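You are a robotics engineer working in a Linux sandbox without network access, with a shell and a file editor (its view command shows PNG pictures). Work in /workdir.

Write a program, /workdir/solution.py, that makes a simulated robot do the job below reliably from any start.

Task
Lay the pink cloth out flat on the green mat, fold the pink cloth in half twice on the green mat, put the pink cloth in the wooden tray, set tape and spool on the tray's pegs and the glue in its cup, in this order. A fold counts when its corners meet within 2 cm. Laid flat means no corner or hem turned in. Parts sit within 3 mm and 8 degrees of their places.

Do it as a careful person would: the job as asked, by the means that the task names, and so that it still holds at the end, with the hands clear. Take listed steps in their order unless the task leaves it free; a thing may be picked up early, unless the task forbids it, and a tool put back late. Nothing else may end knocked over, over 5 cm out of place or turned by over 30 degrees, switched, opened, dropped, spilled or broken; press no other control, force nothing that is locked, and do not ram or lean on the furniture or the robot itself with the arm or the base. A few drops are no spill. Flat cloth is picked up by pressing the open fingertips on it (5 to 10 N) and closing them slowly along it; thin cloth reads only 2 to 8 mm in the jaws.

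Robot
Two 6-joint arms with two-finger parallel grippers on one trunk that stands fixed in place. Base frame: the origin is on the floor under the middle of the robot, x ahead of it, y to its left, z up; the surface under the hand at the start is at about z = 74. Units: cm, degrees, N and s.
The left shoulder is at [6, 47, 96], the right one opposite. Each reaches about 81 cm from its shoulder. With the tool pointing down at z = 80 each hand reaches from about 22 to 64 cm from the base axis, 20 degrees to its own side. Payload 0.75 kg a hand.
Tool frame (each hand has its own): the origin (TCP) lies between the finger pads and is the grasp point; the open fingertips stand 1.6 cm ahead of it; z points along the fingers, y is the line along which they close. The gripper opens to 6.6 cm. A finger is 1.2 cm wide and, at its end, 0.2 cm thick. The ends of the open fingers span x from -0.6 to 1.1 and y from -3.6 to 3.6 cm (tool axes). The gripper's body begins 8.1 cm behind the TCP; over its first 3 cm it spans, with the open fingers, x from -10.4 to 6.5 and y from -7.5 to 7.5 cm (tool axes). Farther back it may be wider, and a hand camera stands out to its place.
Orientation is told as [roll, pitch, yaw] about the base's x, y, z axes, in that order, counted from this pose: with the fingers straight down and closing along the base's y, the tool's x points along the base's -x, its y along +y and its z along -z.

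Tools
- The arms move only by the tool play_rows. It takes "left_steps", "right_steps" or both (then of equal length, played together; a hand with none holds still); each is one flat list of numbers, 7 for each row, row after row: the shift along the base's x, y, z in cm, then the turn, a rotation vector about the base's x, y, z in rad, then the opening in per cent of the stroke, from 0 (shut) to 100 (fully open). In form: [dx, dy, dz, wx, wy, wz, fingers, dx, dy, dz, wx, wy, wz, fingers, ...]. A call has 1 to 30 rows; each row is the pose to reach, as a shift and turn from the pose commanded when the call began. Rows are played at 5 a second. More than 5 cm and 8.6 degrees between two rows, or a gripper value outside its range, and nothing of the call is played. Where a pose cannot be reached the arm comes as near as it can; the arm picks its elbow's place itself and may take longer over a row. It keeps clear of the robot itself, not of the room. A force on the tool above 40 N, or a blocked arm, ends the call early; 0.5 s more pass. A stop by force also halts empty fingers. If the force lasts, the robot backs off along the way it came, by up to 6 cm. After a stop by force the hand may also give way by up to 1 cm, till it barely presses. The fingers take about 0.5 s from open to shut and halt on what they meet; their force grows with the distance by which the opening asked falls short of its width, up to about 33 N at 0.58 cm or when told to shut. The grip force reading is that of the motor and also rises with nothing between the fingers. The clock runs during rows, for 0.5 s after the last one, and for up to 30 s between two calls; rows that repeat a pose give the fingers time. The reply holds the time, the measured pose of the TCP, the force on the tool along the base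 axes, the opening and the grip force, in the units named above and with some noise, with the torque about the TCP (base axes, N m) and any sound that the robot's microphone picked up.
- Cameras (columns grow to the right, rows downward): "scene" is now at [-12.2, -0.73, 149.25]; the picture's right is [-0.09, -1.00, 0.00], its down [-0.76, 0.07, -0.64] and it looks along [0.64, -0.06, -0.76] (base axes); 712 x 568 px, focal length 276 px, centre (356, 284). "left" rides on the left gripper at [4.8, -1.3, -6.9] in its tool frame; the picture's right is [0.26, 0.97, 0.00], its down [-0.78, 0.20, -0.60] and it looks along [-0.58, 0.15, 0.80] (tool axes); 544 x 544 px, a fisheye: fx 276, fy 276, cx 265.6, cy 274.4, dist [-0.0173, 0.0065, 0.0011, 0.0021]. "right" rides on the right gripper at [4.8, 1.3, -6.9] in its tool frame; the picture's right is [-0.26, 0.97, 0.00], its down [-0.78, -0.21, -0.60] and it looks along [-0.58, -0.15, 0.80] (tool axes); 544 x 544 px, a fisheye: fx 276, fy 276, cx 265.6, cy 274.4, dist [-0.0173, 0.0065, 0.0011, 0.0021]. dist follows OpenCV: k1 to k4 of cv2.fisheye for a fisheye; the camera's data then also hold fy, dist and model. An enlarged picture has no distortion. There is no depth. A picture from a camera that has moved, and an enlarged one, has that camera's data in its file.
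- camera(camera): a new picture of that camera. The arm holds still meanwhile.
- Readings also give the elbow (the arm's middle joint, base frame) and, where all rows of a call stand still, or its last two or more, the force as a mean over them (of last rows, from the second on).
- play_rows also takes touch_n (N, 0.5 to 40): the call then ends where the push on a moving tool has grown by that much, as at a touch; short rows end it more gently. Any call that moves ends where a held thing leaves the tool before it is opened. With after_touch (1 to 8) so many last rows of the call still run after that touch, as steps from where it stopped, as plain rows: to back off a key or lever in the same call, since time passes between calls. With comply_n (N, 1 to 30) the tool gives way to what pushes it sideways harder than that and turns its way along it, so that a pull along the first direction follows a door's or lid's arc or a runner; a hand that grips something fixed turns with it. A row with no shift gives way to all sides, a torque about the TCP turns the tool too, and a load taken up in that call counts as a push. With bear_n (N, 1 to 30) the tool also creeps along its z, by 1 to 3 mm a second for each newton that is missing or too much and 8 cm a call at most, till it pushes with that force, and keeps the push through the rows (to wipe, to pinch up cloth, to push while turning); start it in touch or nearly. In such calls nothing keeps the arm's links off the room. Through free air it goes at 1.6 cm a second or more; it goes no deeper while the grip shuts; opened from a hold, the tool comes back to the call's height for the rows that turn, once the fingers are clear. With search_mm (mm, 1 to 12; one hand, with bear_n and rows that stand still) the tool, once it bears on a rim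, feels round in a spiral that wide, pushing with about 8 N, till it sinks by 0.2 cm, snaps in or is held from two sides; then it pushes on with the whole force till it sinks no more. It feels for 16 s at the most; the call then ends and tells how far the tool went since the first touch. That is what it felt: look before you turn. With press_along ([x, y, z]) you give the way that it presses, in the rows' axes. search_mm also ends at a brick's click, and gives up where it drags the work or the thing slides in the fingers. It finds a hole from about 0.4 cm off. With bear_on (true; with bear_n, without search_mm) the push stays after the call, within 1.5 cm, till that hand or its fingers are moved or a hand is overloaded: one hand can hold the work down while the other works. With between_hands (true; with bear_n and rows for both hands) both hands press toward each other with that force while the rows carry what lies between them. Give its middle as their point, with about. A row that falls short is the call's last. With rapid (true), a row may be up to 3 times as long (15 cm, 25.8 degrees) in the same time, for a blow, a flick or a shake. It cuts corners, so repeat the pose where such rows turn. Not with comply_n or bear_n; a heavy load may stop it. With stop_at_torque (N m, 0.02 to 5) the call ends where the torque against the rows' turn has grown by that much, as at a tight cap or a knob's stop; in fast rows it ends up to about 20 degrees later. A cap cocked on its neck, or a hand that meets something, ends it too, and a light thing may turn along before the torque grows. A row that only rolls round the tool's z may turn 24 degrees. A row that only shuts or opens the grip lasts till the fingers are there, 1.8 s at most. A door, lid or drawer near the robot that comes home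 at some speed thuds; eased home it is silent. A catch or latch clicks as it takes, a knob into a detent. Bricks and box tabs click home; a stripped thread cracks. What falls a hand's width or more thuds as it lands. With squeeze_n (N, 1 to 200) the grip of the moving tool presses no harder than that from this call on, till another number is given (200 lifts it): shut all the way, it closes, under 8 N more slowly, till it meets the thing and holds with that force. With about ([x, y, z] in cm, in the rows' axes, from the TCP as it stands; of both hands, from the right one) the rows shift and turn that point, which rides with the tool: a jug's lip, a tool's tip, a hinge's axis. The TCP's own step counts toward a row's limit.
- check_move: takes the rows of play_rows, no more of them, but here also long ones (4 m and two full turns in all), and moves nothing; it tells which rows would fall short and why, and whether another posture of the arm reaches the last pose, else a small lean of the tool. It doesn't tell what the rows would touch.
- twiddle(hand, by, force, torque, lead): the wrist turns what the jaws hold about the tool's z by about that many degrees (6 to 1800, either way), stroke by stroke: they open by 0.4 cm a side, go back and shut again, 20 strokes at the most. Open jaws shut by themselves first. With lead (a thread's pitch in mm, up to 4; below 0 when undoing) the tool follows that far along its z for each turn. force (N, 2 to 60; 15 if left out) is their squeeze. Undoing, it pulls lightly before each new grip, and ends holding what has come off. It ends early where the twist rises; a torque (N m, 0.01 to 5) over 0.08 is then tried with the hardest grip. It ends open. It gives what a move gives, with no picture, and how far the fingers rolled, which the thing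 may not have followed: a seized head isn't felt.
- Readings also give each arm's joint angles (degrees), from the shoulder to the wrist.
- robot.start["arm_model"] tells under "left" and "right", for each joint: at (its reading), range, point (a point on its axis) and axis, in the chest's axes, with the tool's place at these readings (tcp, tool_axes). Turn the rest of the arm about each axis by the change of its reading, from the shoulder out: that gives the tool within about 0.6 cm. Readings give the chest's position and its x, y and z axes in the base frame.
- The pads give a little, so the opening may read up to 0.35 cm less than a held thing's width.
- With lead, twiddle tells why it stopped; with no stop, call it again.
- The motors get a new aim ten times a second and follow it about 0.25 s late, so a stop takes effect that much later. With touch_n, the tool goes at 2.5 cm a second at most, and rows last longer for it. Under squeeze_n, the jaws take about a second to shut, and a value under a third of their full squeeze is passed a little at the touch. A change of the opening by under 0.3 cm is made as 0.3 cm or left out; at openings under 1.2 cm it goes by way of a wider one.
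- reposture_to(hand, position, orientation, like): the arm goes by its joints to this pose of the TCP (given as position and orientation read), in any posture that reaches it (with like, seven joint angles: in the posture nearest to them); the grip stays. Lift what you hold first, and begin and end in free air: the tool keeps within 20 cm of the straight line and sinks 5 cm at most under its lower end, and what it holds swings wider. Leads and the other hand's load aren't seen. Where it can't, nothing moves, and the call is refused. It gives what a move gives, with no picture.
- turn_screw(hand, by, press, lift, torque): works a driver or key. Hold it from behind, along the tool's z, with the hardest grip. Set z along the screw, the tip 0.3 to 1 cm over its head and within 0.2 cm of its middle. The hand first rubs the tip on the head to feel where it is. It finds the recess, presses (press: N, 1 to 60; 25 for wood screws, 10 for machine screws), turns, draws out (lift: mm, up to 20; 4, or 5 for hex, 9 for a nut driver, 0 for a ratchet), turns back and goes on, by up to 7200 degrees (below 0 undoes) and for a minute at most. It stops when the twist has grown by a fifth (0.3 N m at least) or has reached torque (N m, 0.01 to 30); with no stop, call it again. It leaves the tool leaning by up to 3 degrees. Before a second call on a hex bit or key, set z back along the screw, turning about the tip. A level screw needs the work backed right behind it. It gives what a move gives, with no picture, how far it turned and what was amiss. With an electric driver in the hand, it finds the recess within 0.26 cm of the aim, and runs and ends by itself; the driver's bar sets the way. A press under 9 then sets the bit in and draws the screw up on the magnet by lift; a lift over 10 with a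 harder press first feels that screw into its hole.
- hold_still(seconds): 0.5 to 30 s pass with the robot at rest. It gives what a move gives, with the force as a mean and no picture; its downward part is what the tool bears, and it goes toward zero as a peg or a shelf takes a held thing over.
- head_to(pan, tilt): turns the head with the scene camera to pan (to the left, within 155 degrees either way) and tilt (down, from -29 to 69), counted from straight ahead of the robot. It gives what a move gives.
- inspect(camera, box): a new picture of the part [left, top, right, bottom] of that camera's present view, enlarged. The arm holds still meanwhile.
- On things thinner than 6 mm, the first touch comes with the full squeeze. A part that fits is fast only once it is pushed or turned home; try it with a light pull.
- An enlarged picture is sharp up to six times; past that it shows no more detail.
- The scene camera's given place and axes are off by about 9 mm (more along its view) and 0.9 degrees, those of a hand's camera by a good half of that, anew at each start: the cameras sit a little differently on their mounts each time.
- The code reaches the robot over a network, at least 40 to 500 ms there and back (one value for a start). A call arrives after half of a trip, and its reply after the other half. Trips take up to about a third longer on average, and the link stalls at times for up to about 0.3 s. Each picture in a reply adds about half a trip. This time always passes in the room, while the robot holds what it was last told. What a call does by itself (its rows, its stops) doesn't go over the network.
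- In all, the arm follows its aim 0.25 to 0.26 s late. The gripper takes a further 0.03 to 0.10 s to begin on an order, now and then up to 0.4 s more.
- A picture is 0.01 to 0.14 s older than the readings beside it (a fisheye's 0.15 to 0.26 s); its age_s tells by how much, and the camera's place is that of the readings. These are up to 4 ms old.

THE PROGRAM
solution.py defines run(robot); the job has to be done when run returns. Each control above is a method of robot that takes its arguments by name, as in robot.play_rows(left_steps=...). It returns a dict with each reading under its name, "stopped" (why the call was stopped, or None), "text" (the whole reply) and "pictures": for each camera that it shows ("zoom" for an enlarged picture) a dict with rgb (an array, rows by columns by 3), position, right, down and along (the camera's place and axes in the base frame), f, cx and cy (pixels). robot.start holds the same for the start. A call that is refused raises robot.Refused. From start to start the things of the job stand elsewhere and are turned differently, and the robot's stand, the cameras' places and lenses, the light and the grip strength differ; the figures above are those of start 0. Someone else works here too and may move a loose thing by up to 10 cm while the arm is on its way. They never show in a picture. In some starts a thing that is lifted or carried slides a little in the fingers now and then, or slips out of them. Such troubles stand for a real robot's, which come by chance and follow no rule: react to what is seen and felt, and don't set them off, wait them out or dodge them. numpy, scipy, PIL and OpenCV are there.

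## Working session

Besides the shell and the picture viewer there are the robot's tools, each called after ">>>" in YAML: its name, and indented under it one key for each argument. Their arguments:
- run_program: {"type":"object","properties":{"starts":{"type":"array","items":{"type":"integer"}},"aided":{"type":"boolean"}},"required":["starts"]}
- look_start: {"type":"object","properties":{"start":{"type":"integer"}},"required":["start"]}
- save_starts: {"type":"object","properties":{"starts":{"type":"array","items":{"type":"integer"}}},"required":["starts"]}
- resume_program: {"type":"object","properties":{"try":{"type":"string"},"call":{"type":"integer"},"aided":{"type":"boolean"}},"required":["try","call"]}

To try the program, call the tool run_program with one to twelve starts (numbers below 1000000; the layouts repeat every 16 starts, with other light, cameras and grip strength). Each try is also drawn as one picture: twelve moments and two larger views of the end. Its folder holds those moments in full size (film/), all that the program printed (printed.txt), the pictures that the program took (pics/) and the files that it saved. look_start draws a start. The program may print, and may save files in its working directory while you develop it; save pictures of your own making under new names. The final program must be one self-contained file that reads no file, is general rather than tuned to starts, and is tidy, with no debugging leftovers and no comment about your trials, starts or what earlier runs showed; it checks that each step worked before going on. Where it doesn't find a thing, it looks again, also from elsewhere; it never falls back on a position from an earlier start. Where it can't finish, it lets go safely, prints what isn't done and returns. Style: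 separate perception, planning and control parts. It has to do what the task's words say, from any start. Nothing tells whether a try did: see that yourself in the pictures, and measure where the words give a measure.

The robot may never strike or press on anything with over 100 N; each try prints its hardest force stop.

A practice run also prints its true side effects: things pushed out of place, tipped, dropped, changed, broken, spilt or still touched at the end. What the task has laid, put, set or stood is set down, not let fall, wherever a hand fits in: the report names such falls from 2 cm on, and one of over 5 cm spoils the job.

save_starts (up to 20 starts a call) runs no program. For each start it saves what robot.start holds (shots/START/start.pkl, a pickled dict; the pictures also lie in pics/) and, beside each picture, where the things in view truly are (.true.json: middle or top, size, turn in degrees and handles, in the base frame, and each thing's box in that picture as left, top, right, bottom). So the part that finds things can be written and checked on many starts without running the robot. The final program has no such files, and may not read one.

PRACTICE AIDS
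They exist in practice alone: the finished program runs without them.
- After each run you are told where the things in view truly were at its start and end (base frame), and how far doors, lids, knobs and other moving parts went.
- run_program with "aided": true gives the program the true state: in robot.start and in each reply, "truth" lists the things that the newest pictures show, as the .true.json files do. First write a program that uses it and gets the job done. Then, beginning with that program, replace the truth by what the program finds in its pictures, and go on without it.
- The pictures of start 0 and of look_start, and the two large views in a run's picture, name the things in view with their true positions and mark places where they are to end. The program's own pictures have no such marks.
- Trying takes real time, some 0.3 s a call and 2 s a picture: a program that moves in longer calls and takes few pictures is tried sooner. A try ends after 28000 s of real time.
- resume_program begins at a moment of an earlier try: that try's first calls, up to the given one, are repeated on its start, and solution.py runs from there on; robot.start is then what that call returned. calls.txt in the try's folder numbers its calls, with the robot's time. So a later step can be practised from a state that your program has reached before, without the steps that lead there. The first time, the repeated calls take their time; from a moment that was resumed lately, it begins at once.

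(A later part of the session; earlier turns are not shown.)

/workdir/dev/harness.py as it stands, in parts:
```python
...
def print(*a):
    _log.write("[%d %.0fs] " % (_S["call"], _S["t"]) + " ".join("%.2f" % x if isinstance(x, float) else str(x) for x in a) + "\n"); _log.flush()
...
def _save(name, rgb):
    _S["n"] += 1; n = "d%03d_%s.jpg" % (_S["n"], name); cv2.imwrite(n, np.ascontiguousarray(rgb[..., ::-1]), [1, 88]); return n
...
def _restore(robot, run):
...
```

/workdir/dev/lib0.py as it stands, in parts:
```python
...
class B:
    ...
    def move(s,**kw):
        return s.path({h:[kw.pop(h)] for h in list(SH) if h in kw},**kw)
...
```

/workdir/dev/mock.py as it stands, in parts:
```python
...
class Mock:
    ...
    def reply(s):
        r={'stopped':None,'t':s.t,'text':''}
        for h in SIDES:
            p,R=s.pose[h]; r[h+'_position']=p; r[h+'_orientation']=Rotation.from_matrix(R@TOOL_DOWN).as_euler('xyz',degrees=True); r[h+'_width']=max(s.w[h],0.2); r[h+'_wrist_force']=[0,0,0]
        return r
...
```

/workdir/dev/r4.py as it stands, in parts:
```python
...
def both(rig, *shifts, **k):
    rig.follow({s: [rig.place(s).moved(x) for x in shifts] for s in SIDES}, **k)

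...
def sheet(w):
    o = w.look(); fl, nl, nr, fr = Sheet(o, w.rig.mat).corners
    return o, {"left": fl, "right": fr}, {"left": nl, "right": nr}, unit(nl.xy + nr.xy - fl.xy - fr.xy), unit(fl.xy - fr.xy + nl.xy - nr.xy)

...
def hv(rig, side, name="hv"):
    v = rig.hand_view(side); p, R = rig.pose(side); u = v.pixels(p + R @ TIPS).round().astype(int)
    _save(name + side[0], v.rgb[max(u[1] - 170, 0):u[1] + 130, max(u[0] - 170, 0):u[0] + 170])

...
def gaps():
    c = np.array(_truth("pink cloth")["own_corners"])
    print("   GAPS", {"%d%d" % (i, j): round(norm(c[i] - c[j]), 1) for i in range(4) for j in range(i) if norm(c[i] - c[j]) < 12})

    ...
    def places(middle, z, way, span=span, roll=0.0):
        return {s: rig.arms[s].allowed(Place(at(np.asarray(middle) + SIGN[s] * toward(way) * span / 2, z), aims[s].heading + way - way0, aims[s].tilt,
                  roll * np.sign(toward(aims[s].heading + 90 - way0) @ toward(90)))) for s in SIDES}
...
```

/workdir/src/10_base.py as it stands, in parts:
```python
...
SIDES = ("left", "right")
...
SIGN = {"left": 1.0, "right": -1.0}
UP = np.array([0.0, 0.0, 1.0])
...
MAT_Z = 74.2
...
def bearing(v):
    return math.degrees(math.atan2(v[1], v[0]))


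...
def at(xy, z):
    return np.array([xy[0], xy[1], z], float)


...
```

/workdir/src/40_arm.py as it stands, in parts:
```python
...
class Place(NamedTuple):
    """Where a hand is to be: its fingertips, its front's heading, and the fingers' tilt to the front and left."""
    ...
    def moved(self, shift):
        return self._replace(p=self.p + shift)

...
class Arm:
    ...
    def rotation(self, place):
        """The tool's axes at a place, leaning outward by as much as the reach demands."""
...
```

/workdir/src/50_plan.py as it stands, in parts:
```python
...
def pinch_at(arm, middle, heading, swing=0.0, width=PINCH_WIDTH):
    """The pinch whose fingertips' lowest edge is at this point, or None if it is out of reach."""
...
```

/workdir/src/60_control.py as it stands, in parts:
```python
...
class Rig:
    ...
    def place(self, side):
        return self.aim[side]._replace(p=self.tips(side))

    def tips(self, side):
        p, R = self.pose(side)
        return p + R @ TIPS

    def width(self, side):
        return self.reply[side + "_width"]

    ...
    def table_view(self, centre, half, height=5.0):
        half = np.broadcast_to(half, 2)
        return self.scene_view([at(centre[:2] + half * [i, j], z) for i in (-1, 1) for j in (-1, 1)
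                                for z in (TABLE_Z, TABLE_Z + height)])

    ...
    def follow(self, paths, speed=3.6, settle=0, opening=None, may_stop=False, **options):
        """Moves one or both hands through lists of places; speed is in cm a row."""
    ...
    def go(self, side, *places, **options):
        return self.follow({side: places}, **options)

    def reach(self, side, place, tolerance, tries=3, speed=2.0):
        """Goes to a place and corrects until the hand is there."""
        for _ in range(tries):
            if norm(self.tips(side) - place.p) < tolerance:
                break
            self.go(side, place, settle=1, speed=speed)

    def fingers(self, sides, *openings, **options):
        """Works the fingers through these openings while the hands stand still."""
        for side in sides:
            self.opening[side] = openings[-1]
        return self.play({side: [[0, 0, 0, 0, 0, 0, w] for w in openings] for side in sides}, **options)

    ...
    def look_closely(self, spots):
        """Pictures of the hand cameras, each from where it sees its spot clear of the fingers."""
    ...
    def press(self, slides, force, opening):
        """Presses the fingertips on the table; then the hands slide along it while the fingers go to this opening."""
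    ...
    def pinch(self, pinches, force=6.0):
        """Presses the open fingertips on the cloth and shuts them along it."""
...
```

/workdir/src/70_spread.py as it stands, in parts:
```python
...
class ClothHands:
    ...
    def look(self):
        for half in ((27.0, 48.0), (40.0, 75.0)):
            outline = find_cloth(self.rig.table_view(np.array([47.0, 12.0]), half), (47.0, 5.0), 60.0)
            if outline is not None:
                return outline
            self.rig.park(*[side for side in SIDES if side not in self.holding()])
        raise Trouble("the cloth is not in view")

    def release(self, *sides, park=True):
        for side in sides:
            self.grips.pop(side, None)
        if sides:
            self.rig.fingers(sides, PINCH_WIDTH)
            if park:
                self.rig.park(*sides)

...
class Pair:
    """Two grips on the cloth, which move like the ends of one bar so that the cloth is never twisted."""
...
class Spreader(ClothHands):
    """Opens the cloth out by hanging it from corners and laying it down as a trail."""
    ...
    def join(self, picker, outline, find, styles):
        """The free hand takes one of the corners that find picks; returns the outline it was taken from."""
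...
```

```bash
cd /workdir; cat src/70_spread.py
```

```text
# ======================================================================== the job: cloth

class ClothHands:
    """Finds the cloth, pinches it up and lets go of it."""

    def __init__(self, rig):
        self.rig = rig
        self.grips = {}

    def holding(self):
        return [side for side in self.grips if self.rig.holds(side)]

    def look(self):
        for half in ((27.0, 48.0), (40.0, 75.0)):
            outline = find_cloth(self.rig.table_view(np.array([47.0, 12.0]), half), (47.0, 5.0), 60.0)
            if outline is not None:
                return outline
            self.rig.park(*[side for side in SIDES if side not in self.holding()])
        raise Trouble("the cloth is not in view")

    def release(self, *sides, park=True):
        for side in sides:
            self.grips.pop(side, None)
        if sides:
            self.rig.fingers(sides, PINCH_WIDTH)
            if park:
                self.rig.park(*sides)

    def put_down(self):
        """Lowers whatever the hands still hold, and lets go of it."""
        rig, held = self.rig, self.holding()
        if held:
            rig.follow({side: [rig.place(side).at_height(MAT_Z + 4.0)] for side in held}, may_stop=True)
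        self.release(*SIDES)

    def confirm(self, outline, corners, pinches):
        """The corners as the hands' own cameras see them; a corner that is not there is left out."""
        rig, found = self.rig, {}
        views = rig.look_closely({s: pinches[s].place._replace(p=at(c.xy + c.inward, MAT_Z))
                                  for s, c in corners.items()})
        for side, corner in corners.items():
            close = refine_cloth(outline, views[side], lambda p: rig.clear_of_fingers(side, views[side], p))
            if close is None:
                continue
            options = close.corners(160.0)
            if corner.angle > 125.0:
                options.append(close.farthest(lambda p: -np.linalg.norm(p - corner.xy, axis=1)))
            options = [c for c in options if norm(c.xy - corner.xy) < 4.0 and c.inward @ corner.inward > 0.6]
            if options:
                found[side] = min(options, key=lambda c: norm(c.xy - corner.xy) + c.angle / 20.0)
        return found

    def take(self, outline, corners, plan):
        """Pinches up these corners, one a hand, as plan(side, corner) says; tells whether all are held."""
        rig = self.rig
        pinches = {side: plan(side, corner) for side, corner in corners.items()}
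        if not all(pinches.values()):
            return False
        found = self.confirm(outline, corners, pinches)
        if len(found) < len(corners):
            return False
        pinches = {side: plan(side, found[side]) or pinches[side] for side in corners}
        rig.pinch(pinches)
        rig.follow({side: [rig.place(side).moved(2.5 * UP)] for side in pinches}, speed=1.5, may_stop=True)
        self.grips.update(pinches)
        return all(rig.holds(side) for side in pinches)


class Pair:
    """Two grips on the cloth, which move like the ends of one bar so that the cloth is never twisted."""

    def __init__(self, rig, outline):
        self.rig = rig
        left, right = (rig.tips(side)[:2] for side in SIDES)
        self.middle, self.way, self.span = (left + right) / 2, bearing(left - right), norm(left - right)
        self.headings = {side: rig.aim[side].heading - self.way for side in SIDES}
        self.trails_ahead = cross2(left - right, outline.points.mean(0) - right) < 0

    def places(self, middle, z, way=None):
        way = 90.0 + self.rig.mat.yaw if way is None else way
        return {side: self.rig.arms[side].allowed(
            Place(at(middle + SIGN[side] * toward(way) * self.span / 2, z), self.headings[side] + way))
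            for side in SIDES}

    def follow(self, *steps, **options):
        self.rig.follow({side: [step[side] for step in steps] for side in SIDES}, **options)

    def hang(self, middle, z):
        """Lifts the cloth clear of the table and turns the bar square to the mat."""
        turning = wrap(90.0 + self.rig.mat.yaw - self.way)
        steps = [self.places(self.middle + u * (middle - self.middle), np.interp(u, (0, 1), (MAT_Z + 12.0, z)),
                             self.way + u * turning) for u in (0.35, 0.7, 1.0)]
        self.follow({side: self.rig.place(side).moved(7.0 * UP) for side in SIDES}, *steps, settle=1)

    def stretch(self, most):
        """Draws the hands apart until the cloth between them is taut, or this long."""
        rig = self.rig
        for side in 3 * SIDES:
            before = self.span
            if before > most - 1.0:
                break
            rig.fingers([side], *[0.0] * 10, bear_n=2.0, press_along=[0, SIGN[side], 0])
            self.span = norm(rig.tips("left") - rig.tips("right"))
            if self.span - before < 1.2:
                self.span -= 0.8
                break
        self.span = min(self.span, most)

    def lay(self, start, top, end):
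        """Lowers the hanging cloth along a slope, so that it trails behind the hands."""
        back = unit(start - end)
        self.follow(self.places(start, top), settle=4)
        low = self.places(end, MAT_Z + 1.0)
        for side, place in low.items():
            low[side] = place._replace(tilt=self.rig.arms[side].level_tilt(place.p + 2.0 * UP, place.heading) or 0.0)
        self.follow(self.places(end + 7.0 * back, MAT_Z + 4.0),
                    {side: place.moved(at(3.0 * back, 0.5)) for side, place in low.items()}, low, speed=2.5)


class Spreader(ClothHands):
    """Opens the cloth out by hanging it from corners and laying it down as a trail."""
    HANG_Z = MAT_Z + CLOTH + 3.0
    HEM_SPAN = 26.0              # between two hands that have each gathered a corner

    def __init__(self, rig):
        super().__init__(rig)
        self.misses = 0
        self.trails = 0
        self.cover = 0.0         # before the last lay from a hem

    def run(self):
        self.rig.park(*SIDES)
        for _ in range(40):
            try:
                held = self.holding()
                if len(held) == 1:
                    self.open_from_corner(held[0])
                elif held:
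                    self.put_down()
                elif self.lies_flat_or_work_on():
                    return
            except Trouble as trouble:
                print("spreading:", trouble)
                if len(self.holding()) == 1:
                    self.release(OTHER[self.holding()[0]])
                else:
                    self.put_down()
        raise Trouble("the cloth does not lie flat")

    def take_one_of(self, side, outline, corners, styles):
        """Tries the corner and the style whose turn it is; after a miss the hand is taken away."""
        arm = self.rig.arms[side]
        options = [(c, s) for c in corners for s in styles if plan_pinch(arm, c, s)]
        if options:
            corner, swings = options[self.misses % len(options)]
            if self.take(outline, {side: corner}, lambda _, c: plan_pinch(arm, c, swings)):
                self.misses = 0
                return True
        self.misses += 1
        self.release(side)
        return False

    def lies_flat_or_work_on(self):
        rig, outline = self.rig, self.look()
        sheet = Sheet(outline, rig.mat)
        if sheet.is_flat():
            return True
        hems = share_hems(outline, rig.arms)
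        if hems and self.misses < 3 and (sheet.cover > self.cover + 0.04 or sheet.cover > 0.8):
            self.lay_from_hem(outline, hems[self.misses // 2 % len(hems)], sheet.cover)
        else:
            self.cover, self.trails = 0.0, 0
            corners = heap_corners(outline)
            side = "left" if corners[0].xy[1] > 0 else "right"
            self.take_one_of(side, outline, corners, [ALONG_HEMS])
        return False

    def trail(self, side):
        """Hangs the cloth from one hand and lays it down behind that hand."""
        rig, sign = self.rig, SIGN[side]
        top, low = np.array([27.0, -sign * 13.0, 121.0]), np.array([62.0, sign * 20.0, MAT_Z + 3.0])
        heading = bearing(top - low) + self.grips[side].swing
        top, low = (rig.arms[side].allowed(Place(p, heading)) for p in (top, low))
        rig.go(side, rig.place(side).at_height(max(rig.tips(side)[2], 100.0)), top, settle=3)
        rig.go(side, low.moved(at(3.0 * unit((top.p - low.p)[:2]), 0.5)), low, speed=3.0)
        self.trails += 1

    def open_from_corner(self, keeper):
        """From one grip: a short trail passes its tip to the other hand, a long one leads to a whole hem."""
        rig, picker = self.rig, OTHER[keeper]
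        self.trail(keeper)
        outline, grip = self.look(), rig.tips(keeper)[:2]
        tip = outline.farthest(lambda p: np.linalg.norm(p - grip, axis=1))
        if outline.depth(grip) < -12.0:
            self.release(keeper)
        elif norm(tip.xy - grip) < (CLOTH + 2.5, CLOTH - 1.0, CLOTH - 5.0)[min(self.trails, 3) - 1]:
            self.release(keeper)
            self.take_one_of(picker, outline, [tip], [ALONG_HEMS, ACROSS_EDGE])
        else:
            outline = self.join(picker, outline, lambda o: shoulders(o, grip, SIGN[keeper]), [ACROSS_EDGE])
            self.lay_from_side(keeper, Pair(rig, outline))

    def join(self, picker, outline, find, styles):
        """The free hand takes one of the corners that find picks; returns the outline it was taken from."""
        self.misses = 0
        while not self.take_one_of(picker, outline, find(outline), styles):
            if self.misses > 2:
                self.release(*SIDES)
                raise Trouble("the second hand found no hold")
            outline = self.look()
        return outline

    def lay_from_side(self, keeper, pair):
        """Lays the cloth from a corner and a point on a far hem, which bares the corner next to the held one."""
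        rig, picker = self.rig, OTHER[keeper]
        if pair.trails_ahead:
            return self.lay_flat(pair)
        y = 1.5 + SIGN[keeper] * (14.5 - pair.span / 2)
        pair.hang(np.array([30.0, y]), self.HANG_Z)
        pair.lay(np.array([26.0, y]), self.HANG_Z, np.array([64.0, y]))
        outline, grip, other = self.look(), rig.tips(keeper)[:2], rig.tips(picker)[:2]
        if any(ends["left"].xy[0] + ends["right"].xy[0] < 2 * (grip[0] - 22.0) and outline.area > 0.6 * CLOTH ** 2
               for ends in share_hems(outline, rig.arms)):
            return self.release(*SIDES)
        self.release(picker, park=False)
        outline = self.join(picker, outline, lambda o: trailing_corners(o, grip, other), [ALONG_HEMS, ACROSS_EDGE])
        return self.lay_flat(Pair(rig, outline))

    def lay_from_hem(self, outline, ends, cover):
        rig = self.rig
        chord = ends["left"].xy - ends["right"].xy
        give = np.clip((norm(chord) - 30.0) / 2, 0.0, 2.0) * unit(chord)

        def plan(side, corner):
            pinch = plan_pinch(rig.arms[side], corner)
            return pinch and pinch._replace(slide=-SIGN[side] * give)

        if self.take(outline, ends, plan):
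            self.misses, self.cover = 0, cover
            self.lay_flat(Pair(rig, outline))
        else:
            self.misses += 1
            rig.follow({side: [rig.place(side).at_height(MAT_Z + 1.0)] for side in SIDES}, may_stop=True)
            self.release(*SIDES)

    def lay_flat(self, pair):
        """Lays the cloth from one whole hem onto its place, and strokes the gathered corners out."""
        rig = self.rig
        middle, trail = spread_middle(rig.mat), toward(rig.mat.yaw + (0.0 if pair.trails_ahead else 180.0))
        pair.hang(middle, self.HANG_Z)
        pair.stretch(self.HEM_SPAN)
        end = middle - trail * (CLOTH / 2 - 5.0)
        start = end + trail * 38.0
        pair.lay(np.array([max(start[0], 25.0), start[1]]), self.HANG_Z, end)
        rig.press({side: 2.4 * (SIGN[side] * toward(90.0 + rig.mat.yaw) - trail) for side in SIDES}, 3.0, PINCH_WIDTH)
        self.release(*SIDES)
```

```bash
cd /workdir; cat dev/r4.py; cat dev/harness.py dev/hooks.py dev/build.sh
```

```text
def edge_pinch(arm, point, inward, width=6.0, off=0.6, side=None):
    """Across an edge; the inner finger stays where it is."""
    opts = []
    for rank, swing in enumerate(ACROSS_EDGE):
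        c = toward(bearing(inward) + swing - np.sign(swing) * 90.0)
        outer = point - inward * off
        p = pinch_at(arm, outer + c * width / 2, bearing(inward) + swing, swing, width)
        if p: opts.append((5.0 * rank + abs(p.place.tilt) + 0.2 * abs(arm.spin(point, p.place.heading)), rank, p._replace(slide=c * width / 2)))
    return min(opts)[2] if opts else None

def fold_path(w, targets, apex, roll=0.0, z=1.0):
    rig = w.rig; paths = {}
    for s, (xy, heading) in targets.items():
        a = rig.place(s); way = unit(a.p[:2] - xy)
        r = roll * np.sign(way @ toward(heading + 90)) if abs(way @ toward(heading + 90)) > .8 else 0.0
        t = roll * np.sign(way @ toward(heading)) if abs(way @ toward(heading)) > .8 else 0.0
        paths[s] = [Place(at(a.p[:2] + u * (xy - a.p[:2]), MAT_Z + z + h * apex), a.heading + u * wrap(heading - a.heading), a.tilt * (1 - u) + u * t, u * r) for u, h in ((0.15, 0.5), (0.4, 1.0), (0.6, 1.0), (0.85, 0.45), (1.0, 0.0))]
    rig.follow(paths, speed=2.0, settle=2)

def both(rig, *shifts, **k):
    rig.follow({s: [rig.place(s).moved(x) for x in shifts] for s in SIDES}, **k)

def fold1(w, kind, inset=1.8, width=6.0):
    rig = w.rig; o = w.look(); sh = Sheet(o, rig.mat); fl, nl, nr, fr = sh.corners
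    far = {"left": fl, "right": fr}; near = {"left": nl, "right": nr}
    down = unit(nl.xy + nr.xy - fl.xy - fr.xy); left = unit(fl.xy - fr.xy); L = width - 0.6
    if kind in "BC":
        ok = w.take(o, near, lambda s, c: edge_pinch(rig.arms[s], c.xy - SIGN[s] * left * inset, -down, width))
    else:
        ok = w.take(o, far, lambda s, c: edge_pinch(rig.arms[s], c.xy - SIGN[s] * left * inset, down, width))
    if not ok: return
    if kind == "B":
        pair = Pair(rig, o); y = pair.middle[1]; x0 = 28.0
        pair.hang(np.array([x0, y]), MAT_Z + 33.0); print("span", pair.span)
        pair.follow(pair.places(np.array([x0 - 3, y]), MAT_Z + 32.0), settle=4)
        pair.follow(pair.places(np.array([x0 + 26, y]), MAT_Z + 9.0), speed=2.0)
        o = w.look(); sh = Sheet(o, rig.mat); near = {"left": sh.corners[1], "right": sh.corners[2]}
        mid = (near["left"].xy + near["right"].xy) / 2; way = bearing(near["left"].xy - near["right"].xy); down = toward(way + 90); q = mid - down * L
        pair.follow(pair.places(q - down * 11, MAT_Z + 10.0, way), pair.places(q - down * 3, MAT_Z + 4.0, way), pair.places(q, MAT_Z + 1.0, way), speed=2.0, settle=1)
        w.look()
        rig.press({s: down * width / 2 for s in SIDES}, 3.0, width)
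        w.release(*SIDES); w.look(); return
    if kind == "C":
        fold_path(w, {s: (far[s].xy - SIGN[s] * left * inset + down * L, w.grips[s].place.heading) for s in SIDES}, 10.0, 0.0, z=1.5)
        w.look(); rig.fingers(SIDES, 4.0); w.look(); both(rig, at(-down * 2, 0.3), at(-down * 5, 1.0), speed=1.0)
        w.release(*SIDES); w.look(); return
    t = {s: (near[s].xy - SIGN[s] * left * inset - down * L, bearing(down) + 90 * np.sign(w.grips[s].swing)) for s in SIDES}
    fold_path(w, t, 10.0, 0.0, z=1.0); w.look()
    if kind == "A":
        rig.fingers(SIDES, 5.0); w.look()
        rig.follow({s: [Place(at(t[s][0] + down * d, MAT_Z + 0.6), t[s][1]) for d in (1, 8.5)] for s in SIDES}, speed=0.7); print([rig.tips(s) for s in SIDES]); w.look()
        both(rig, 5 * UP)
        spots = {s: Place(at(t[s][0] - down * 2.0, MAT_Z + 1.0), t[s][1]) for s in SIDES}
        rig.follow({s: [p.moved(4 * UP), p.moved(3 * UP), p] for s, p in spots.items()}, opening=0.3, speed=2.0, settle=1)
        rig.press({s: down * 3.3 for s in SIDES}, 2.0, 6.6)
    w.release(*SIDES); w.look()


def tilted(arm, middle, heading, tilt, swing, width):
    edge = turn("ZY", [heading, -tilt]) @ TOOL_DOWN @ [0.55 * np.clip(tilt / 6.0, -1.0, 1.0), 0.0, 0.0]
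    return Pinch(Place(at(middle, MAT_Z) - edge, heading, tilt), middle, width, swing)

def sheet(w):
    o = w.look(); fl, nl, nr, fr = Sheet(o, w.rig.mat).corners
    return o, {"left": fl, "right": fr}, {"left": nl, "right": nr}, unit(nl.xy + nr.xy - fl.xy - fr.xy), unit(fl.xy - fr.xy + nl.xy - nr.xy)

def inboard(w, inset=8.0, width=6.0, roll=0.0, z=1.5):
    rig = w.rig; o, far, near, down, left = sheet(w); L = width - 0.6
    ok = w.take(o, near, lambda s, c: tilted(rig.arms[s], c.xy - SIGN[s] * left * inset - down * (width / 2 - 0.6), bearing(-SIGN[s] * left), 24.0, 0, width)._replace(slide=-down * width / 2))
    if not ok: return
    paths = {}
    for s in SIDES:
        a = rig.place(s); xy = far[s].xy - SIGN[s] * left * inset + down * L
        paths[s] = [a._replace(p=at(a.p[:2] + u * (xy - a.p[:2]), MAT_Z + z + h * 10)) for u, h in ((0.15, 0.5), (0.4, 1.0), (0.6, 1.0), (0.85, 0.45), (1.0, 0.0))]
    rig.follow(paths, speed=2.0, settle=2)
    w.look(); rig.fingers(SIDES, 4.0); w.look(); both(rig, at(-down * 2, 0.3), at(-down * 5, 1.0), speed=1.0)
    w.release(*SIDES); w.look()

def diag_pinch(arm, corner, inward, width):
    return pinch_at(arm, corner.xy + inward * (width / 2 + 1.2), bearing(inward), 0.0, width)

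def layfold(w, width=5.0):
    rig = w.rig; o, far, near, down, left = sheet(w)
    ok = w.take(o, near, lambda s, c: diag_pinch(rig.arms[s], c, unit(-down - SIGN[s] * left), width))
    if not ok: return
    pair = Pair(rig, o); y = pair.middle[1]; x0 = 27.0; g = (width / 2 + 1.2) * 0.707
    pair.hang(np.array([x0, y]), MAT_Z + 38.0); print("span", pair.span); pair.stretch(30.0); print("span", pair.span)
    pair.follow(pair.places(np.array([x0 - 3, y]), MAT_Z + 37.0), settle=4)
    pair.follow(pair.places(np.array([x0 + 26, y]), MAT_Z + 11.0), speed=2.0)
    o, far, near, down, left = sheet(w)
    mid = (near["left"].xy + near["right"].xy) / 2; way = bearing(near["left"].xy - near["right"].xy); down = toward(way + 90); q = mid - down * g
    pair.follow(pair.places(q - down * 13, MAT_Z + 12.0, way), pair.places(q - down * 3, MAT_Z + 4.0, way), pair.places(q, MAT_Z + 0.8, way), speed=2.0, settle=1)
    w.look(); rig.fingers(SIDES, 3.0); both(rig, 5 * UP)
    w.release(*SIDES); w.look()

def twist(w, width=5.0):
    rig = w.rig; o, far, near, down, left = sheet(w)
    ok = w.take(o, near, lambda s, c: diag_pinch(rig.arms[s], c, unit(-down - SIGN[s] * left), width))
    if not ok: return
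    g = (width / 2 + 1.2) * 0.707; span = Pair(rig, o).span; mid = (far["left"].xy + far["right"].xy) / 2 + down * g
    fold_path(w, {s: (mid + SIGN[s] * left * span / 2, bearing(down - SIGN[s] * left)) for s in SIDES}, 13.0, 0.0, z=1.0)
    w.look(); rig.fingers(SIDES, 3.0); both(rig, 5 * UP)
    w.release(*SIDES); w.look()

def hv(rig, side, name="hv"):
    v = rig.hand_view(side); p, R = rig.pose(side); u = v.pixels(p + R @ TIPS).round().astype(int)
    _save(name + side[0], v.rgb[max(u[1] - 170, 0):u[1] + 130, max(u[0] - 170, 0):u[0] + 170])

def study(w, width=6.0, inset=1.8):
    rig = w.rig; o, far, near, down, left = sheet(w)
    pins = {s: pinch_at(rig.arms[s], near[s].xy - SIGN[s] * left * inset - down * (width / 2 - 0.6), bearing(-SIGN[s] * left), 0, width) for s in SIDES}
    rig.follow({s: [p.place.moved(8 * UP), p.place.moved(0.6 * UP)] for s, p in pins.items()}, opening=width, settle=2)
    for op in (width, 4.0, 2.0, 0.0):
        rig.press({s: np.zeros(2) for s in SIDES}, 6.0, op)
        for s in SIDES: hv(rig, s)
    both(rig, 4 * UP, speed=1.5); print([rig.width(s) for s in SIDES])
    for s in SIDES: hv(rig, s)
    both(rig, -3.3 * UP, speed=1.5); rig.fingers(SIDES, 6.0, 6.0)
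    for s in SIDES: hv(rig, s)
    w.release(*SIDES); w.look()

def gaps():
    c = np.array(_truth("pink cloth")["own_corners"])
    print("   GAPS", {"%d%d" % (i, j): round(norm(c[i] - c[j]), 1) for i in range(4) for j in range(i) if norm(c[i] - c[j]) < 12})

def mid1(w, inset=1.6, end=47.0, roll=30.0, drag=6.0):
    rig = w.rig; o, far, near, down, left = sheet(w)
    pins = {s: pinch_at(rig.arms[s], (near[s].xy + far[s].xy) / 2 - SIGN[s] * left * inset, bearing(-SIGN[s] * left), 0, 6.0) for s in SIDES}
    rig.follow({s: [p.place.moved(8 * UP)] for s, p in pins.items()}, opening=6.0)
    rig.pinch(pins); w.grips.update(pins)
    o, far, near, down, left = sheet(w)
    print("halves", [(round((near[s].xy - rig.tips(s)[:2]) @ down, 1), round((rig.tips(s)[:2] - far[s].xy) @ down, 1)) for s in SIDES])
    both(rig, 3 * UP, speed=1.5); print([rig.width(s) for s in SIDES])
    pair = Pair(rig, o); y = pair.middle[1]; x0 = end - 14.5 - drag
    pair.follow(pair.places(pair.middle, MAT_Z + 18.0), pair.places(np.array([x0, y]), MAT_Z + 17.5), settle=3, speed=2.5)
    w.look()
    low = pair.places(np.array([end, y]), MAT_Z + 1.0)
    low = {s: p._replace(roll=-SIGN[s] * roll) for s, p in low.items()}
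    pair.follow({s: p.moved([-7, 0, 2.5]) for s, p in low.items()}, low, speed=2.0, settle=1)
    w.look(); gaps()
    rig.fingers(SIDES, 2.5); both(rig, np.array([3.0, 0, 2.5]), np.array([4.0, 0, 8]), speed=1.5)
    rig.follow({s: [rig.place(s)._replace(roll=0.0)] for s in SIDES})
    w.release(*SIDES); w.look(); gaps()

def mid2(w, drag=6.0, roll=30.0, force=8.0, shift=0.0):
    rig = w.rig; o, far, near, down, left = sheet(w); s = "right"
    c = sum(x[k].xy for x in (far, near) for k in SIDES) / 4 + down * shift
    pin = pinch_at(rig.arms[s], c, bearing(-down), 0, 6.0)
    rig.go(s, pin.place.moved(8 * UP), opening=6.0); rig.pinch({s: pin}, force); w.grips[s] = pin
    w.look()
    rig.go(s, rig.place(s).moved(3 * UP), speed=1.5); print(rig.width(s))
    p = rig.place(s); rig.go(s, p.at_height(MAT_Z + 19.0), p.at_height(MAT_Z + 19.0).moved([0, 8, 0]), settle=3, speed=2.5); w.look()
    low = p.at_height(MAT_Z + 1.0).moved([0, 8 - 14.5 - drag, 0])._replace(roll=roll)
    rig.go(s, low.moved([0, 7, 2.5]), low, speed=2.0, settle=1); w.look(); gaps()
    rig.fingers([s], 2.5); rig.go(s, rig.place(s).moved([0, -3, 2.5]), rig.place(s).moved([0, -4, 8]), speed=1.5)
    rig.go(s, rig.place(s)._replace(roll=0.0)); w.release(s); w.look(); gaps()

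def bar(rig):
    l, r = (rig.tips(s)[:2] for s in SIDES); way0 = bearing(l - r); span = norm(l - r); aims = dict(rig.aim)
    def places(middle, z, way, span=span, roll=0.0):
        return {s: rig.arms[s].allowed(Place(at(np.asarray(middle) + SIGN[s] * toward(way) * span / 2, z), aims[s].heading + way - way0, aims[s].tilt,
                  roll * np.sign(toward(aims[s].heading + 90 - way0) @ toward(90)))) for s in SIDES}
    return places, (l + r) / 2, way0

def go2(rig, *steps, **k):
    rig.follow({s: [x[s] for x in steps] for s in SIDES}, **k)

def mid2b(w, head=180.0, tilt=-15.0, force=8.0, inset=(1.8, 1.8), way=120.0, end=(46.0, -4.0), drag=6.0, roll=25.0):
    rig = w.rig; o, far, near, down, left = sheet(w)
    a, b = ((x["left"].xy + x["right"].xy) / 2 for x in (near, far)); h = bearing(left) - 90
    pins = {"left": tilted(rig.arms["left"], a - down * inset[0], h + head, tilt, 0, 6.0), "right": pinch_at(rig.arms["right"], b + down * inset[1], h, 0, 6.0)}
    go2(rig, {s: p.place.moved(np.array([0, SIGN[s] * 12, 12])) for s, p in pins.items()}, {s: p.place.moved(7 * UP) for s, p in pins.items()}, opening=6.0)
    rig.pinch(pins, force); w.grips.update(pins); w.look()
    both(rig, 3 * UP, speed=1.5); print([rig.width(s) for s in SIDES])
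    places, m, way0 = bar(rig); fwd = toward(way - 90); end = np.array(end); start = end - fwd * (14.5 + drag)
    go2(rig, places(m, MAT_Z + 18, way0), places((m + start) / 2, MAT_Z + 19, (way0 % 360 + way) / 2), places(start, MAT_Z + 17.5, way), settle=3, speed=2.5); w.look()
    go2(rig, places(end - 7 * fwd, MAT_Z + 3.5, way, roll=roll), places(end, MAT_Z + 1.0, way, roll=roll), speed=2.0, settle=1); w.look(); gaps()
    rig.fingers(SIDES, 2.5); both(rig, at(3 * fwd, 2.5), at(4 * fwd, 8), speed=1.5)
    go2(rig, {s: rig.place(s).moved(np.array([0, SIGN[s] * 10, 3]))._replace(roll=0.0) for s in SIDES})
    w.release(*SIDES); w.look(); gaps()

def xpin(arm, point, inward, depth, off=0.8):
    return edge_pinch(arm, point, inward, depth + off, off)

def flip2(w, depth=5.4, force=8.0, s="right", apex=10.0, roll=0.0, z=1.5, shift=0.0, pics=False):
    rig = w.rig; o, far, near, down, left = sheet(w)
    a, b = ((far[k].xy + near[k].xy) / 2 + down * shift for k in (s, OTHER[s])); way = unit(b - a)
    p = xpin(rig.arms[s], a, way, depth)
    rig.go(s, p.place.moved(8 * UP), opening=p.width); rig.pinch({s: p}, force); w.grips[s] = p
    rig.go(s, rig.place(s).moved(at(way, 2.5)), speed=1.5); print("width", rig.width(s))
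    if pics: hv(rig, s)
    fold_path(w, {s: (b - way * depth, p.place.heading)}, apex, roll, z=z); print("width", rig.width(s))
    w.look(); gaps()
    if pics: hv(rig, s)
    rig.fingers([s], 4.0)
    if pics: hv(rig, s)
    rig.go(s, rig.place(s).moved(at(way * 2.0, 0.3)), rig.place(s).moved(at(way * 5.0, 1.0)), speed=1.0)
    if pics: hv(rig, s)
    rig.go(s, rig.place(s).moved(5 * UP)._replace(roll=0.0)); w.release(s); w.look(); gaps()

def study2(w, inset=1.0, force=8.0, width=6.0, tilt=0.0, s="right", ops=(4.0, 2.0, 1.0, 0.0), **k):
    rig = w.rig; o, far, near, down, left = sheet(w)
    a = (near["left"].xy + near["right"].xy) / 2
    p = tilted(rig.arms[s], a - down * inset, bearing(-down), tilt, 0, width)
    rig.go(s, p.place.moved(8 * UP), p.place.moved(0.7 * UP), opening=width, settle=2); rig.reach(s, p.place.moved(0.7 * UP), 0.2)
    for op in ops:
        rig.press({s: np.zeros(2)}, force, op); hv(rig, s); print(op, rig.width(s), rig.tips(s) - p.place.p)
    rig.go(s, rig.place(s).moved(2 * UP), speed=1.0); hv(rig, s); print("width", rig.width(s))
    rig.go(s, rig.place(s).moved(6 * UP), speed=1.5); hv(rig, s); print("width", rig.width(s))

def scoop(w, roll=45.0, force=5.0, width=3.0, inset=2.0, steps=(2.0, 2.0, 2.0)):
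    rig = w.rig; o, far, near, down, left = sheet(w); spots = {}
    for s in SIDES:
        way = -SIGN[s] * left; a = near[s].xy - down * inset - way * 1.2; r = -SIGN[s] * roll
        c = at(way * math.cos(math.radians(roll)), math.sin(math.radians(roll)))
        spots[s] = Place(at(a, MAT_Z + 0.7) + c * width / 2, bearing(-down), 0.0, r)
    go2(rig, {s: p.moved(8 * UP) for s, p in spots.items()}, spots, opening=width, settle=2)
    for s in SIDES: rig.reach(s, spots[s], 0.2)
    for d in steps:
        rig.press({s: -SIGN[s] * left * d for s in SIDES}, force, width); [hv(rig, s) for s in SIDES]; print([rig.tips(s) - spots[s].p for s in SIDES])
    rig.fingers(SIDES, 2.0, 1.0, 0.0, 0.0); [hv(rig, s) for s in SIDES]; print("width", [rig.width(s) for s in SIDES])
    both(rig, 7 * UP, speed=1.0, may_stop=True); [hv(rig, s) for s in SIDES]; print("width", [rig.width(s) for s in SIDES])

def scoop1(w, s, point, way, roll=35.0, width=3.5, run=4.0, force=2.0, front=1, pics=True, rise=0.0):
    """front=1: the hand's front is to the right of way"""
    rig = w.rig; c = at(way * math.cos(math.radians(roll)), math.sin(math.radians(roll)))
    spot = Place(at(point - way * 1.3, MAT_Z + 0.7) + c * width / 2, bearing(way) - 90.0 * front, 0.0, roll * front)
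    rig.go(s, spot.moved(8 * UP), spot, opening=width, settle=2); rig.reach(s, spot, 0.2)
    rig.press({s: way * (run - rise)}, force, width); print("scoop", rig.tips(s) - spot.p, rig.reply[s + "_wrist_force"])
    if pics: hv(rig, s)
    if rise:
        rig.go(s, rig.place(s).moved(at(way * rise, 0.6)), speed=0.6)
        if pics: hv(rig, s)
    rig.fingers([s], 2.0, 1.0, 0.0, 0.0); print("width", rig.width(s)); w.grips[s] = None
    rig.go(s, rig.place(s).moved(at(way * 0.5, 3.0)), speed=1.0); print("width", rig.width(s))
    if pics: hv(rig, s)
    return spot

def flip3(w, inset=3.0, s="right"):
    rig = w.rig; o, far, near, down, left = sheet(w)
    a, b = near["right"].xy - down * inset, near["left"].xy - down * inset
    spot = scoop1(w, s, a, left, 35.0)
    fold_path(w, {s: (b - left * 2.5, spot.heading)}, 11.0, 0.0, z=1.0); w.look(); gaps(); hv(rig, s)
    rig.fingers([s], 3.0); rig.go(s, rig.place(s).moved(at(left * 2.0, 0.3)), rig.place(s).moved(at(left * 5.0, 1.0)), speed=1.0)
    w.release(s); w.look(); gaps()

def carry(w, u=0.5, roll=40.0, run=4.5, rise=0.0, drag=6.0, s="right"):
    rig = w.rig; o, far, near, down, left = sheet(w)
    a = near["right"].xy + u * (far["right"].xy - near["right"].xy); way = toward(bearing(far["right"].xy - near["right"].xy) + 90)
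    spot = scoop1(w, s, a, way, roll, 3.5, run, rise=rise)
    p = rig.place(s); top = p._replace(p=at(p.p[:2] + way * 8, MAT_Z + 18.0), roll=0.0)
    rig.go(s, top, settle=3, speed=2.0); w.look(); gaps(); hv(rig, s)
    low = p._replace(p=at(top.p[:2] - way * (15 + drag), MAT_Z + 1.2), roll=30.0)
    rig.go(s, low.moved(at(way * 7, 3.0)), low, speed=2.0, settle=1); w.look(); gaps()
    rig.fingers([s], 2.0); rig.go(s, low.moved(at(-way * 3.5, 0.5)), low.moved(at(-way * 4, 8))._replace(roll=0.0), speed=1.0)
    w.release(s); w.look(); gaps()

def run(robot):
    q = open("/workdir/dev/queue").read().strip().split("\n"); open("/workdir/dev/queue", "w").write("\n".join(q[1:]))
    rig = _restore(robot, "009"); w = Spreader(rig); print(q[0]); eval(q[0])


# ======================================================================== dev harness
import time as _time, pickle as _pickle, traceback as _tb, os as _os, glob as _glob
np.set_printoptions(precision=1, suppress=True, linewidth=250)
_log = open("log.txt", "a")
_T0 = _time.time()
_S = {"t": 0.0, "n": 0, "call": 0, "pic": 0}
_print = print
_START = _os.getcwd().split("start")[-1]
def print(*a):
    _log.write("[%d %.0fs] " % (_S["call"], _S["t"]) + " ".join("%.2f" % x if isinstance(x, float) else str(x) for x in a) + "\n"); _log.flush()
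class _Robot:
    def __init__(s, r): s._r = r; s.start = r.start; s.Refused = r.Refused
    def __getattr__(s, n):
        f = getattr(s._r, n)
        def g(**k):
            r = f(**k); _S["call"] += 1; _S["t"] = r.get("t", _S["t"])
            if r.get("stopped"): print("   STOP", r["stopped"])
            if n == "play_rows":
                x = [l for l in r["text"].split("\n") if not l.startswith(("left", "right", "chest", "head", "t:", "stop"))]
                if x: print("   TEXT", x)
            if r.get("pictures"):
                _S["truth"] = r.get("truth") or []
            return r
        return g
def _truth(name):
    x = [t for t in _S.get("truth", []) if t["name"] == name]
    return x[-1] if x else None
def _save(name, rgb):
    _S["n"] += 1; n = "d%03d_%s.jpg" % (_S["n"], name); cv2.imwrite(n, np.ascontiguousarray(rgb[..., ::-1]), [1, 88]); return n
def _wrap(owner, name, after=None, before=None):
    if not (name in owner if isinstance(owner, dict) else hasattr(owner, name)): return
    f = owner[name] if isinstance(owner, dict) else getattr(owner, name)
    def g(*a, **k):
        if before: before(*a, **k)
        r = f(*a, **k)
        if after: after(r, *a, **k)
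        return r
    if isinstance(owner, dict): owner[name] = g
    else: setattr(owner, name, g)
def _dump(rig, path="state.pkl"):
    _pickle.dump(dict(arms={s: a.__dict__ for s, a in rig.arms.items()}, mat=tuple(rig.mat), scene=rig.scene.__dict__, shift=_S.get("shift", 0), empty=getattr(rig, "empty", None)), open(path, "wb"))
def _restore(robot, run):
    d = _pickle.load(open("/workdir/runs/%s_start%s/state.pkl" % (run, _START), "rb"))
    rig = Rig.__new__(Rig); rig.robot = robot; rig.reply = robot.hold_still(seconds=0.5); rig.arms = {}
    for s in SIDES:
        rig.arms[s] = Arm.__new__(Arm); rig.arms[s].__dict__.update(d["arms"][s])
    rig.mat = Frame(*d["mat"]); rig.scene = View.__new__(View); rig.scene.__dict__.update(d["scene"]); _S["shift"] = d["shift"]
    rig.empty = d.get("empty") or {s: 0.0 for s in SIDES}
    rig.lag = {s: np.zeros(6) for s in SIDES}; rig.opening = {s: rig.width(s) if rig.width(s) > 1.0 else 0.0 for s in SIDES}; rig.aim = {}
    for s in SIDES:
        rig.opening[s] = min(rig.opening[s], STROKE); p, R = rig.pose(s); rig.aim[s] = Place(p, bearing(R[:, 1]) - 90.0)
    _S["rig"] = rig
    return rig
def _draw(o, view, centre, hand):
    top = TopView(view, centre, 14, MAT_Z + .3, .07) if hand else TopView(view, o.middle if o else centre, 30, MAT_Z + .3, .15)
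    im = top.rgb.copy()
    if o:
        cv2.polylines(im, [top.to_pixels(o.points).round().astype(np.int32)], True, (255, 255, 255), 1)
        for c in o.corners():
            cv2.line(im, *[tuple(top.to_pixels(p).round().astype(int).tolist()) for p in (c.xy, c.xy + 1.5 * c.inward)], (0, 0, 255), 1)
    t = _truth("pink cloth")
    if t:
        for i, c in enumerate(t["own_corners"]):
            u = top.to_pixels(np.array(c[:2]) + _S.get("shift", 0)).round().astype(int).tolist(); cv2.circle(im, u, 4, (255, 255, 0), 1); cv2.putText(im, str(i), (u[0] + 5, u[1]), 0, .4, (255, 255, 0))
    name = _save("hand" if hand else "scene", im); _S["ims"] = (_S.get("ims", []) + [(top, im, name)])[-3:]; _S["name"] = name
    if not hand: print("  look", name, o and "cover %.2f" % (o.area / CLOTH ** 2), t and t["own_corners"], t and t["lies_open"])
_wrap(globals(), "find_cloth", lambda o, view, centre, *a, **k: _draw(o, view, centre, view.lens is not None))
_wrap(globals(), "refine_cloth", lambda o, old, view, *a, **k: _draw(o, view, view.on_level(np.array([272., 150.]), MAT_Z), True))
def _pinch_before(rig, pinches, *a, **k):
    for top, im, name in _S.get("ims", [])[-len(pinches) - 1:]:
        for pinch in pinches.values():
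            for c in pinch.contacts(): cv2.circle(im, top.to_pixels(c).round().astype(int).tolist(), 3, (0, 255, 255), -1)
        cv2.imwrite(name, np.ascontiguousarray(im[..., ::-1]))
def _pinch_after(r, rig, pinches, *a, **k):
    for side, pinch in pinches.items():
        p, R = rig.pose(side)
        print("  pinch", side, pinch.middle, "head %.0f tilt %.0f" % pinch.place[1:3], "swing", pinch.swing, "err", rig.tips(side) - pinch.place.p, "roll %.1f" % math.degrees(R[2, 1]), "w", rig.width(side), "F", rig.reply[side + "_wrist_force"])
_wrap(Rig, "pinch", _pinch_after, _pinch_before)
def _cal_after(r, rig):
    t = _truth("green mat"); _S["rig"] = rig
    if t: _S["shift"] = rig.mat.origin - t["top"][:2]
    print("calibrated", rig.mat, _S.get("shift"), [len(a.sightings) for a in rig.arms.values()], getattr(rig, "empty", None)); _dump(rig)
_wrap(Rig, "calibrate", _cal_after)
if _os.path.exists("/workdir/dev/hooks.py"): exec(open("/workdir/dev/hooks.py").read())
_run = run
def run(robot):
    try: _run(_Robot(robot))
    except Exception: print(_tb.format_exc()); _print("EXC", _tb.format_exc()[-200:])
    if "rig" in _S: _dump(_S["rig"])
    print("real time %.0f" % (_time.time() - _T0))
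_wrap(ClothHands, "take", lambda r, w, o, corners, *a, **k: print("  take", [(s, c.xy, round(c.angle)) for s, c in corners.items()], "->", r, [w.rig.width(s) for s in SIDES]))
def _fingers_after(r, rig, sides, *o, **k):
    if "bear_n" in k: print("   pull", sides, "span %.1f" % norm(rig.tips("left") - rig.tips("right")), [rig.reply[s + "_wrist_force"] for s in SIDES], [rig.width(s) for s in SIDES])
_wrap(Rig, "fingers", _fingers_after)
for _n in ("open_from_corner", "lay_from_side", "lay_from_hem", "lay_flat"): _wrap(Spreader, _n, None, lambda w, *a, _n=_n: print(_n.upper(), [x if isinstance(x, str) else ("span %.1f way %.0f" % (x.span, x.way), x.trails_ahead) for x in a if isinstance(x, (str, Pair))], [w.rig.width(s) for s in SIDES]))
_wrap(Sheet, "is_flat", lambda r, s: print("  flat?", r, "cover %.3f" % s.cover, "sides", s.sides, "diag", s.diagonals, "dents", s.dents, "margin %.1f" % s.margin, "hems", [round(float(h.doubt), 1) for h in find_hems(s.outline)]))
def _time_limit(*a, **k):
    if _S["t"] > _S.get("limit", 340): raise SystemError("time")
for _n in ("open_from_corner", "lay_from_hem"): _wrap(Spreader, _n, None, _time_limit)
#!/bin/bash
cd /workdir; cat src/*.py dev/$1.py dev/harness.py > solution.py; python3 -m py_compile solution.py; python3 -m pyflakes solution.py 2>/dev/null | head
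```

```bash
cd /workdir; python3 - <<'E'
s=open('dev/r4.py').read()
import re
keep=['edge_pinch','both','tilted','sheet','hv','gaps','bar','go2','xpin','scoop1']
parts=re.split(r'\n(?=def )',s)
out=[p for p in parts if any(p.startswith('def '+k+'(') or p.startswith('\ndef '+k+'(') for k in keep)]
open('dev/r5.py','w').write("\n"+"\n".join(out)+'''

def mid1(w, inset=1.6, end=37.0, yl=7.0, roll=30.0, drag=5.0):
    rig = w.rig; o, far, near, down, left = sheet(w)
    pins = {s: pinch_at(rig.arms[s], (near[s].xy + far[s].xy) / 2 - SIGN[s] * left * inset, bearing(-SIGN[s] * left), 0, 6.0) for s in SIDES}
    rig.follow({s: [p.place.moved(8 * UP)] for s, p in pins.items()}, opening=6.0)
    rig.pinch(pins); w.grips.update(pins)
    both(rig, 3 * UP, speed=1.5); print([rig.width(s) for s in SIDES])
    pair = Pair(rig, o); y = yl - 17.5; x0 = end + 14.5 + drag
    pair.follow(pair.places(pair.middle, MAT_Z + 18.0), pair.places(np.array([x0, y]), MAT_Z + 17.5), settle=3, speed=2.5)
    low = pair.places(np.array([end, y]), MAT_Z + 1.0)
    low = {s: p._replace(roll=SIGN[s] * roll) for s, p in low.items()}
    pair.follow({s: p.moved([7, 0, 2.5]) for s, p in low.items()}, low, speed=2.0, settle=1)
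    rig.fingers(SIDES, 2.5); both(rig, np.array([-2.5, 0, 2.5]), np.array([-2.5, 0, 8]), speed=1.5)
    rig.follow({s: [rig.place(s)._replace(roll=0.0)] for s in SIDES})
    w.release(*SIDES); w.look(); gaps()

def wide(rig, name="wide", c=(42.0, 0.0), half=(20.0, 26.0)):
    _save(name, cv2.resize(rig.table_view(np.array(c), half, 18.0).rgb, None, fx=0.7, fy=0.7))

def scoop2(w, s, point, way, roll=35.0, tilt=20.0, width=3.5, run=4.0, force=2.0, front=-1):
    rig = w.rig; spot = Place(at(point - way * 1.3, MAT_Z + 0.7), bearing(way) - 90.0 * front, tilt, roll * front)
    R = rig.arms[s].rotation(spot); c = R[:, 1] * np.sign(R[2, 1]); spot = spot.moved(c * width / 2 + 0.6 * abs(R[2, 0]) * UP)
    rig.go(s, spot.moved(8 * UP), spot, opening=width, settle=2); rig.reach(s, spot, 0.2); hv(rig, s)
    rig.press({s: way * run}, force, width); print("scoop", rig.tips(s) - spot.p, rig.reply[s + "_wrist_force"]); hv(rig, s)
    rig.fingers([s], 2.0, 1.0, 0.0, 0.0); print("width", rig.width(s)); w.grips[s] = None
    rig.go(s, rig.place(s).moved(at(way * 0.5, 2.0)), speed=1.0); print("width", rig.width(s)); hv(rig, s)

def peel(w, inset=2.2, h=10.0, move=(5.0, 6.0), **k):
    rig = w.rig; o, far, near, down, left = sheet(w); s = "right"
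    A, K = near["left"].xy, far["left"].xy; print("A", A, "K", K)
    scoop2(w, s, A - left * inset, -down, **k); w.look(); gaps()
    p = rig.place(s)
    rig.go(s, Place(at(A - down * (2 + move[0]) - left * (inset + move[1]), MAT_Z + h), 60.0, 30.0, 0.0), speed=1.5, settle=2)
    w.look(); gaps(); wide(rig)
    v = rig.look_closely({"left": Place(at(K, MAT_Z), -135.0, 20.0)})["left"]; _save("lh", v.rgb); wide(rig)

def run(robot):
    q = open("/workdir/dev/queue").read().strip().split("\\n"); open("/workdir/dev/queue", "w").write("\\n".join(q[1:]))
    rig = _restore(robot, "009"); w = Spreader(rig); print(q[0]); eval(q[0])
''')
E
dev/build.sh r5; echo "mid1(w), peel(w)" > dev/queue; cat dev/brief.py dev/mont.py; cat shots/0/pics/*scene.true.json | head -c 2500
```

```text
import sys,re
for d in sys.argv[1:]:
    print('==',d)
    out=[]
    for l in open(d+'/log.txt'):
        l=l.strip()
        m=re.match(r'\[(\d+) (\d+)s\]\s+(.*)',l)
        if not m: continue
        c,t,x=m.groups()
        if x.startswith('look'):
            p=x.split(); out.append(f"{p[1][1:4]}:{p[-1]}")
        elif x.startswith('take'):
            out.append('take'+''.join(re.findall(r"\('(.)",x)).upper()+('+' if '-> True' in x else '-')+x[x.rfind('['):].replace(' ',''))
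        elif x.startswith(('OPEN','LAY')): out.append(f"\n  [{c} {t}] "+x.split()[0][:12]+' '+' '.join(re.findall(r"span [\d.]+ way -?\d+|True|False",x)))
        elif x.startswith('pull'): out.append('pull'+re.search(r'span ([\d.]+)',x).group(1))
        elif x.startswith(('STOP','spreading','fold','FLAT')): out.append('<'+x[:60]+'>')
    print(' '.join(out))
import sys
from PIL import Image, ImageDraw
def mont(files,out,cols=3,w=None):
    ims=[Image.open(f).convert('RGB') for f in files]
    if w: ims=[i.resize((w,int(i.height*w/i.width)),Image.LANCZOS) for i in ims]
    W=max(i.width for i in ims);H=max(i.height for i in ims)
    M=Image.new('RGB',(W*min(cols,len(ims)),H*((len(ims)+cols-1)//cols)))
    for k,(i,f) in enumerate(zip(ims,files)):
        ImageDraw.Draw(i).text((3,3),'/'.join(f.split('/')[-3:]).replace('pics/',''),fill=(255,255,0))
        M.paste(i,((k%cols)*W,(k//cols)*H))
    M.save(out)
if __name__=='__main__':
    mont(sys.argv[4:],sys.argv[1],int(sys.argv[2]),int(sys.argv[3]) or None)
{"time_s": 0.0, "things": [{"name": "pink cloth", "centre": [48.3, 33.6, 76.1], "corners": [[42.6, 21.3, 76.7], [57.4, 28.1, 74.2], [57.8, 38.6, 76.4], [37.5, 38.9, 75.9]], "top_z": 80.7, "own_corners": [[37.5, 38.9, 75.9], [41.9, 29.7, 75.0], [42.6, 21.3, 76.7], [56.2, 37.4, 74.1]], "lies_open": 0.23, "box": [206, 271, 277, 323]}, {"name": "green mat", "top": [49.0, -10.0, 74.2], "size": [46.0, 46.0], "yaw": -90.0}, {"name": "wooden tray", "top": [56.0, -47.0, 74.5], "size": [24.0, 24.0], "yaw": -90.0}, {"name": "narrow green tape roll", "centre": [29.1, -37.7, 74.8], "size": [5.4, 5.4, 1.6], "yaw": 178.0, "tilt": 0, "foot_top_z": [74.0, 75.6], "box": [458, 320, 478, 338]}, {"name": "copper wire spool", "centre": [29.8, -47.5, 76.0], "size": [3.8, 3.8, 4.0], "yaw": -67.0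, "tilt": 0, "foot_top_z": [74.0, 78.0], "box": [491, 314, 509, 332]}, {"name": "small white glue bottle", "centre": [42.5, -64.5, 78.7], "size": [3.4, 3.4, 9.4], "yaw": -23.0, "tilt": 0, "foot_top_z": [74.0, 83.4], "box": [525, 272, 545, 294]}, {"name": "wooden tray", "centre": [51.5, -47.0, 75.7], "size": [25.0, 34.0, 3.5], "yaw": -90.0, "tilt": 0, "foot_top_z": [74.0, 77.5], "box": [426, 236, 528, 317]}]}
```

>>> resume_program:
  try: "009_start7"
  call: 59
  aided: true

```text
start 7: the program ran to its end; ended at 230 s after 32 calls; force stops 0; side effects: kit cloth is still touched; picture: runs/033_start7/film.png
truly, at the start (base frame, cm): pink cloth middle [47.5, 32.1, 76.5], its own corners [[36.7, 33.5, 74.3], [43.6, 27.7, 74.1], [43.6, 23.8, 74.6], [50.9, 37.3, 74.1]], 20% lying open; green mat top [49.0, -10.0, 74.2], turned -90.0 degrees; wooden tray top [56.0, -47.0, 74.5], turned -90.0 degrees; narrow green tape roll middle [29.9, -39.7, 74.8], turned -175.0 degrees; copper wire spool middle [30.6, -46.9, 76.0], turned 172.0 degrees; small white glue bottle middle [30.0, -54.9, 78.7], turned -167.0 degrees; wooden tray middle [51.5, -47.0, 75.7], turned -90.0 degrees
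truly, at the end (base frame, cm): pink cloth middle [44.6, -13.4, 76.3], its own corners [[47.7, 4.4, 74.3], [52.1, -29.3, 74.4], [52.6, -29.8, 74.3], [47.5, 4.2, 74.3]], 41% lying open; green mat top [49.0, -10.0, 74.2], turned -90.0 degrees; wooden tray top [56.0, -47.0, 74.5], turned -90.0 degrees; narrow green tape roll middle [29.9, -39.7, 74.8], turned -175.0 degrees; copper wire spool middle [30.6, -46.9, 76.0], turned 172.0 degrees; small white glue bottle middle [30.0, -54.9, 78.7], turned -167.0 degrees
```

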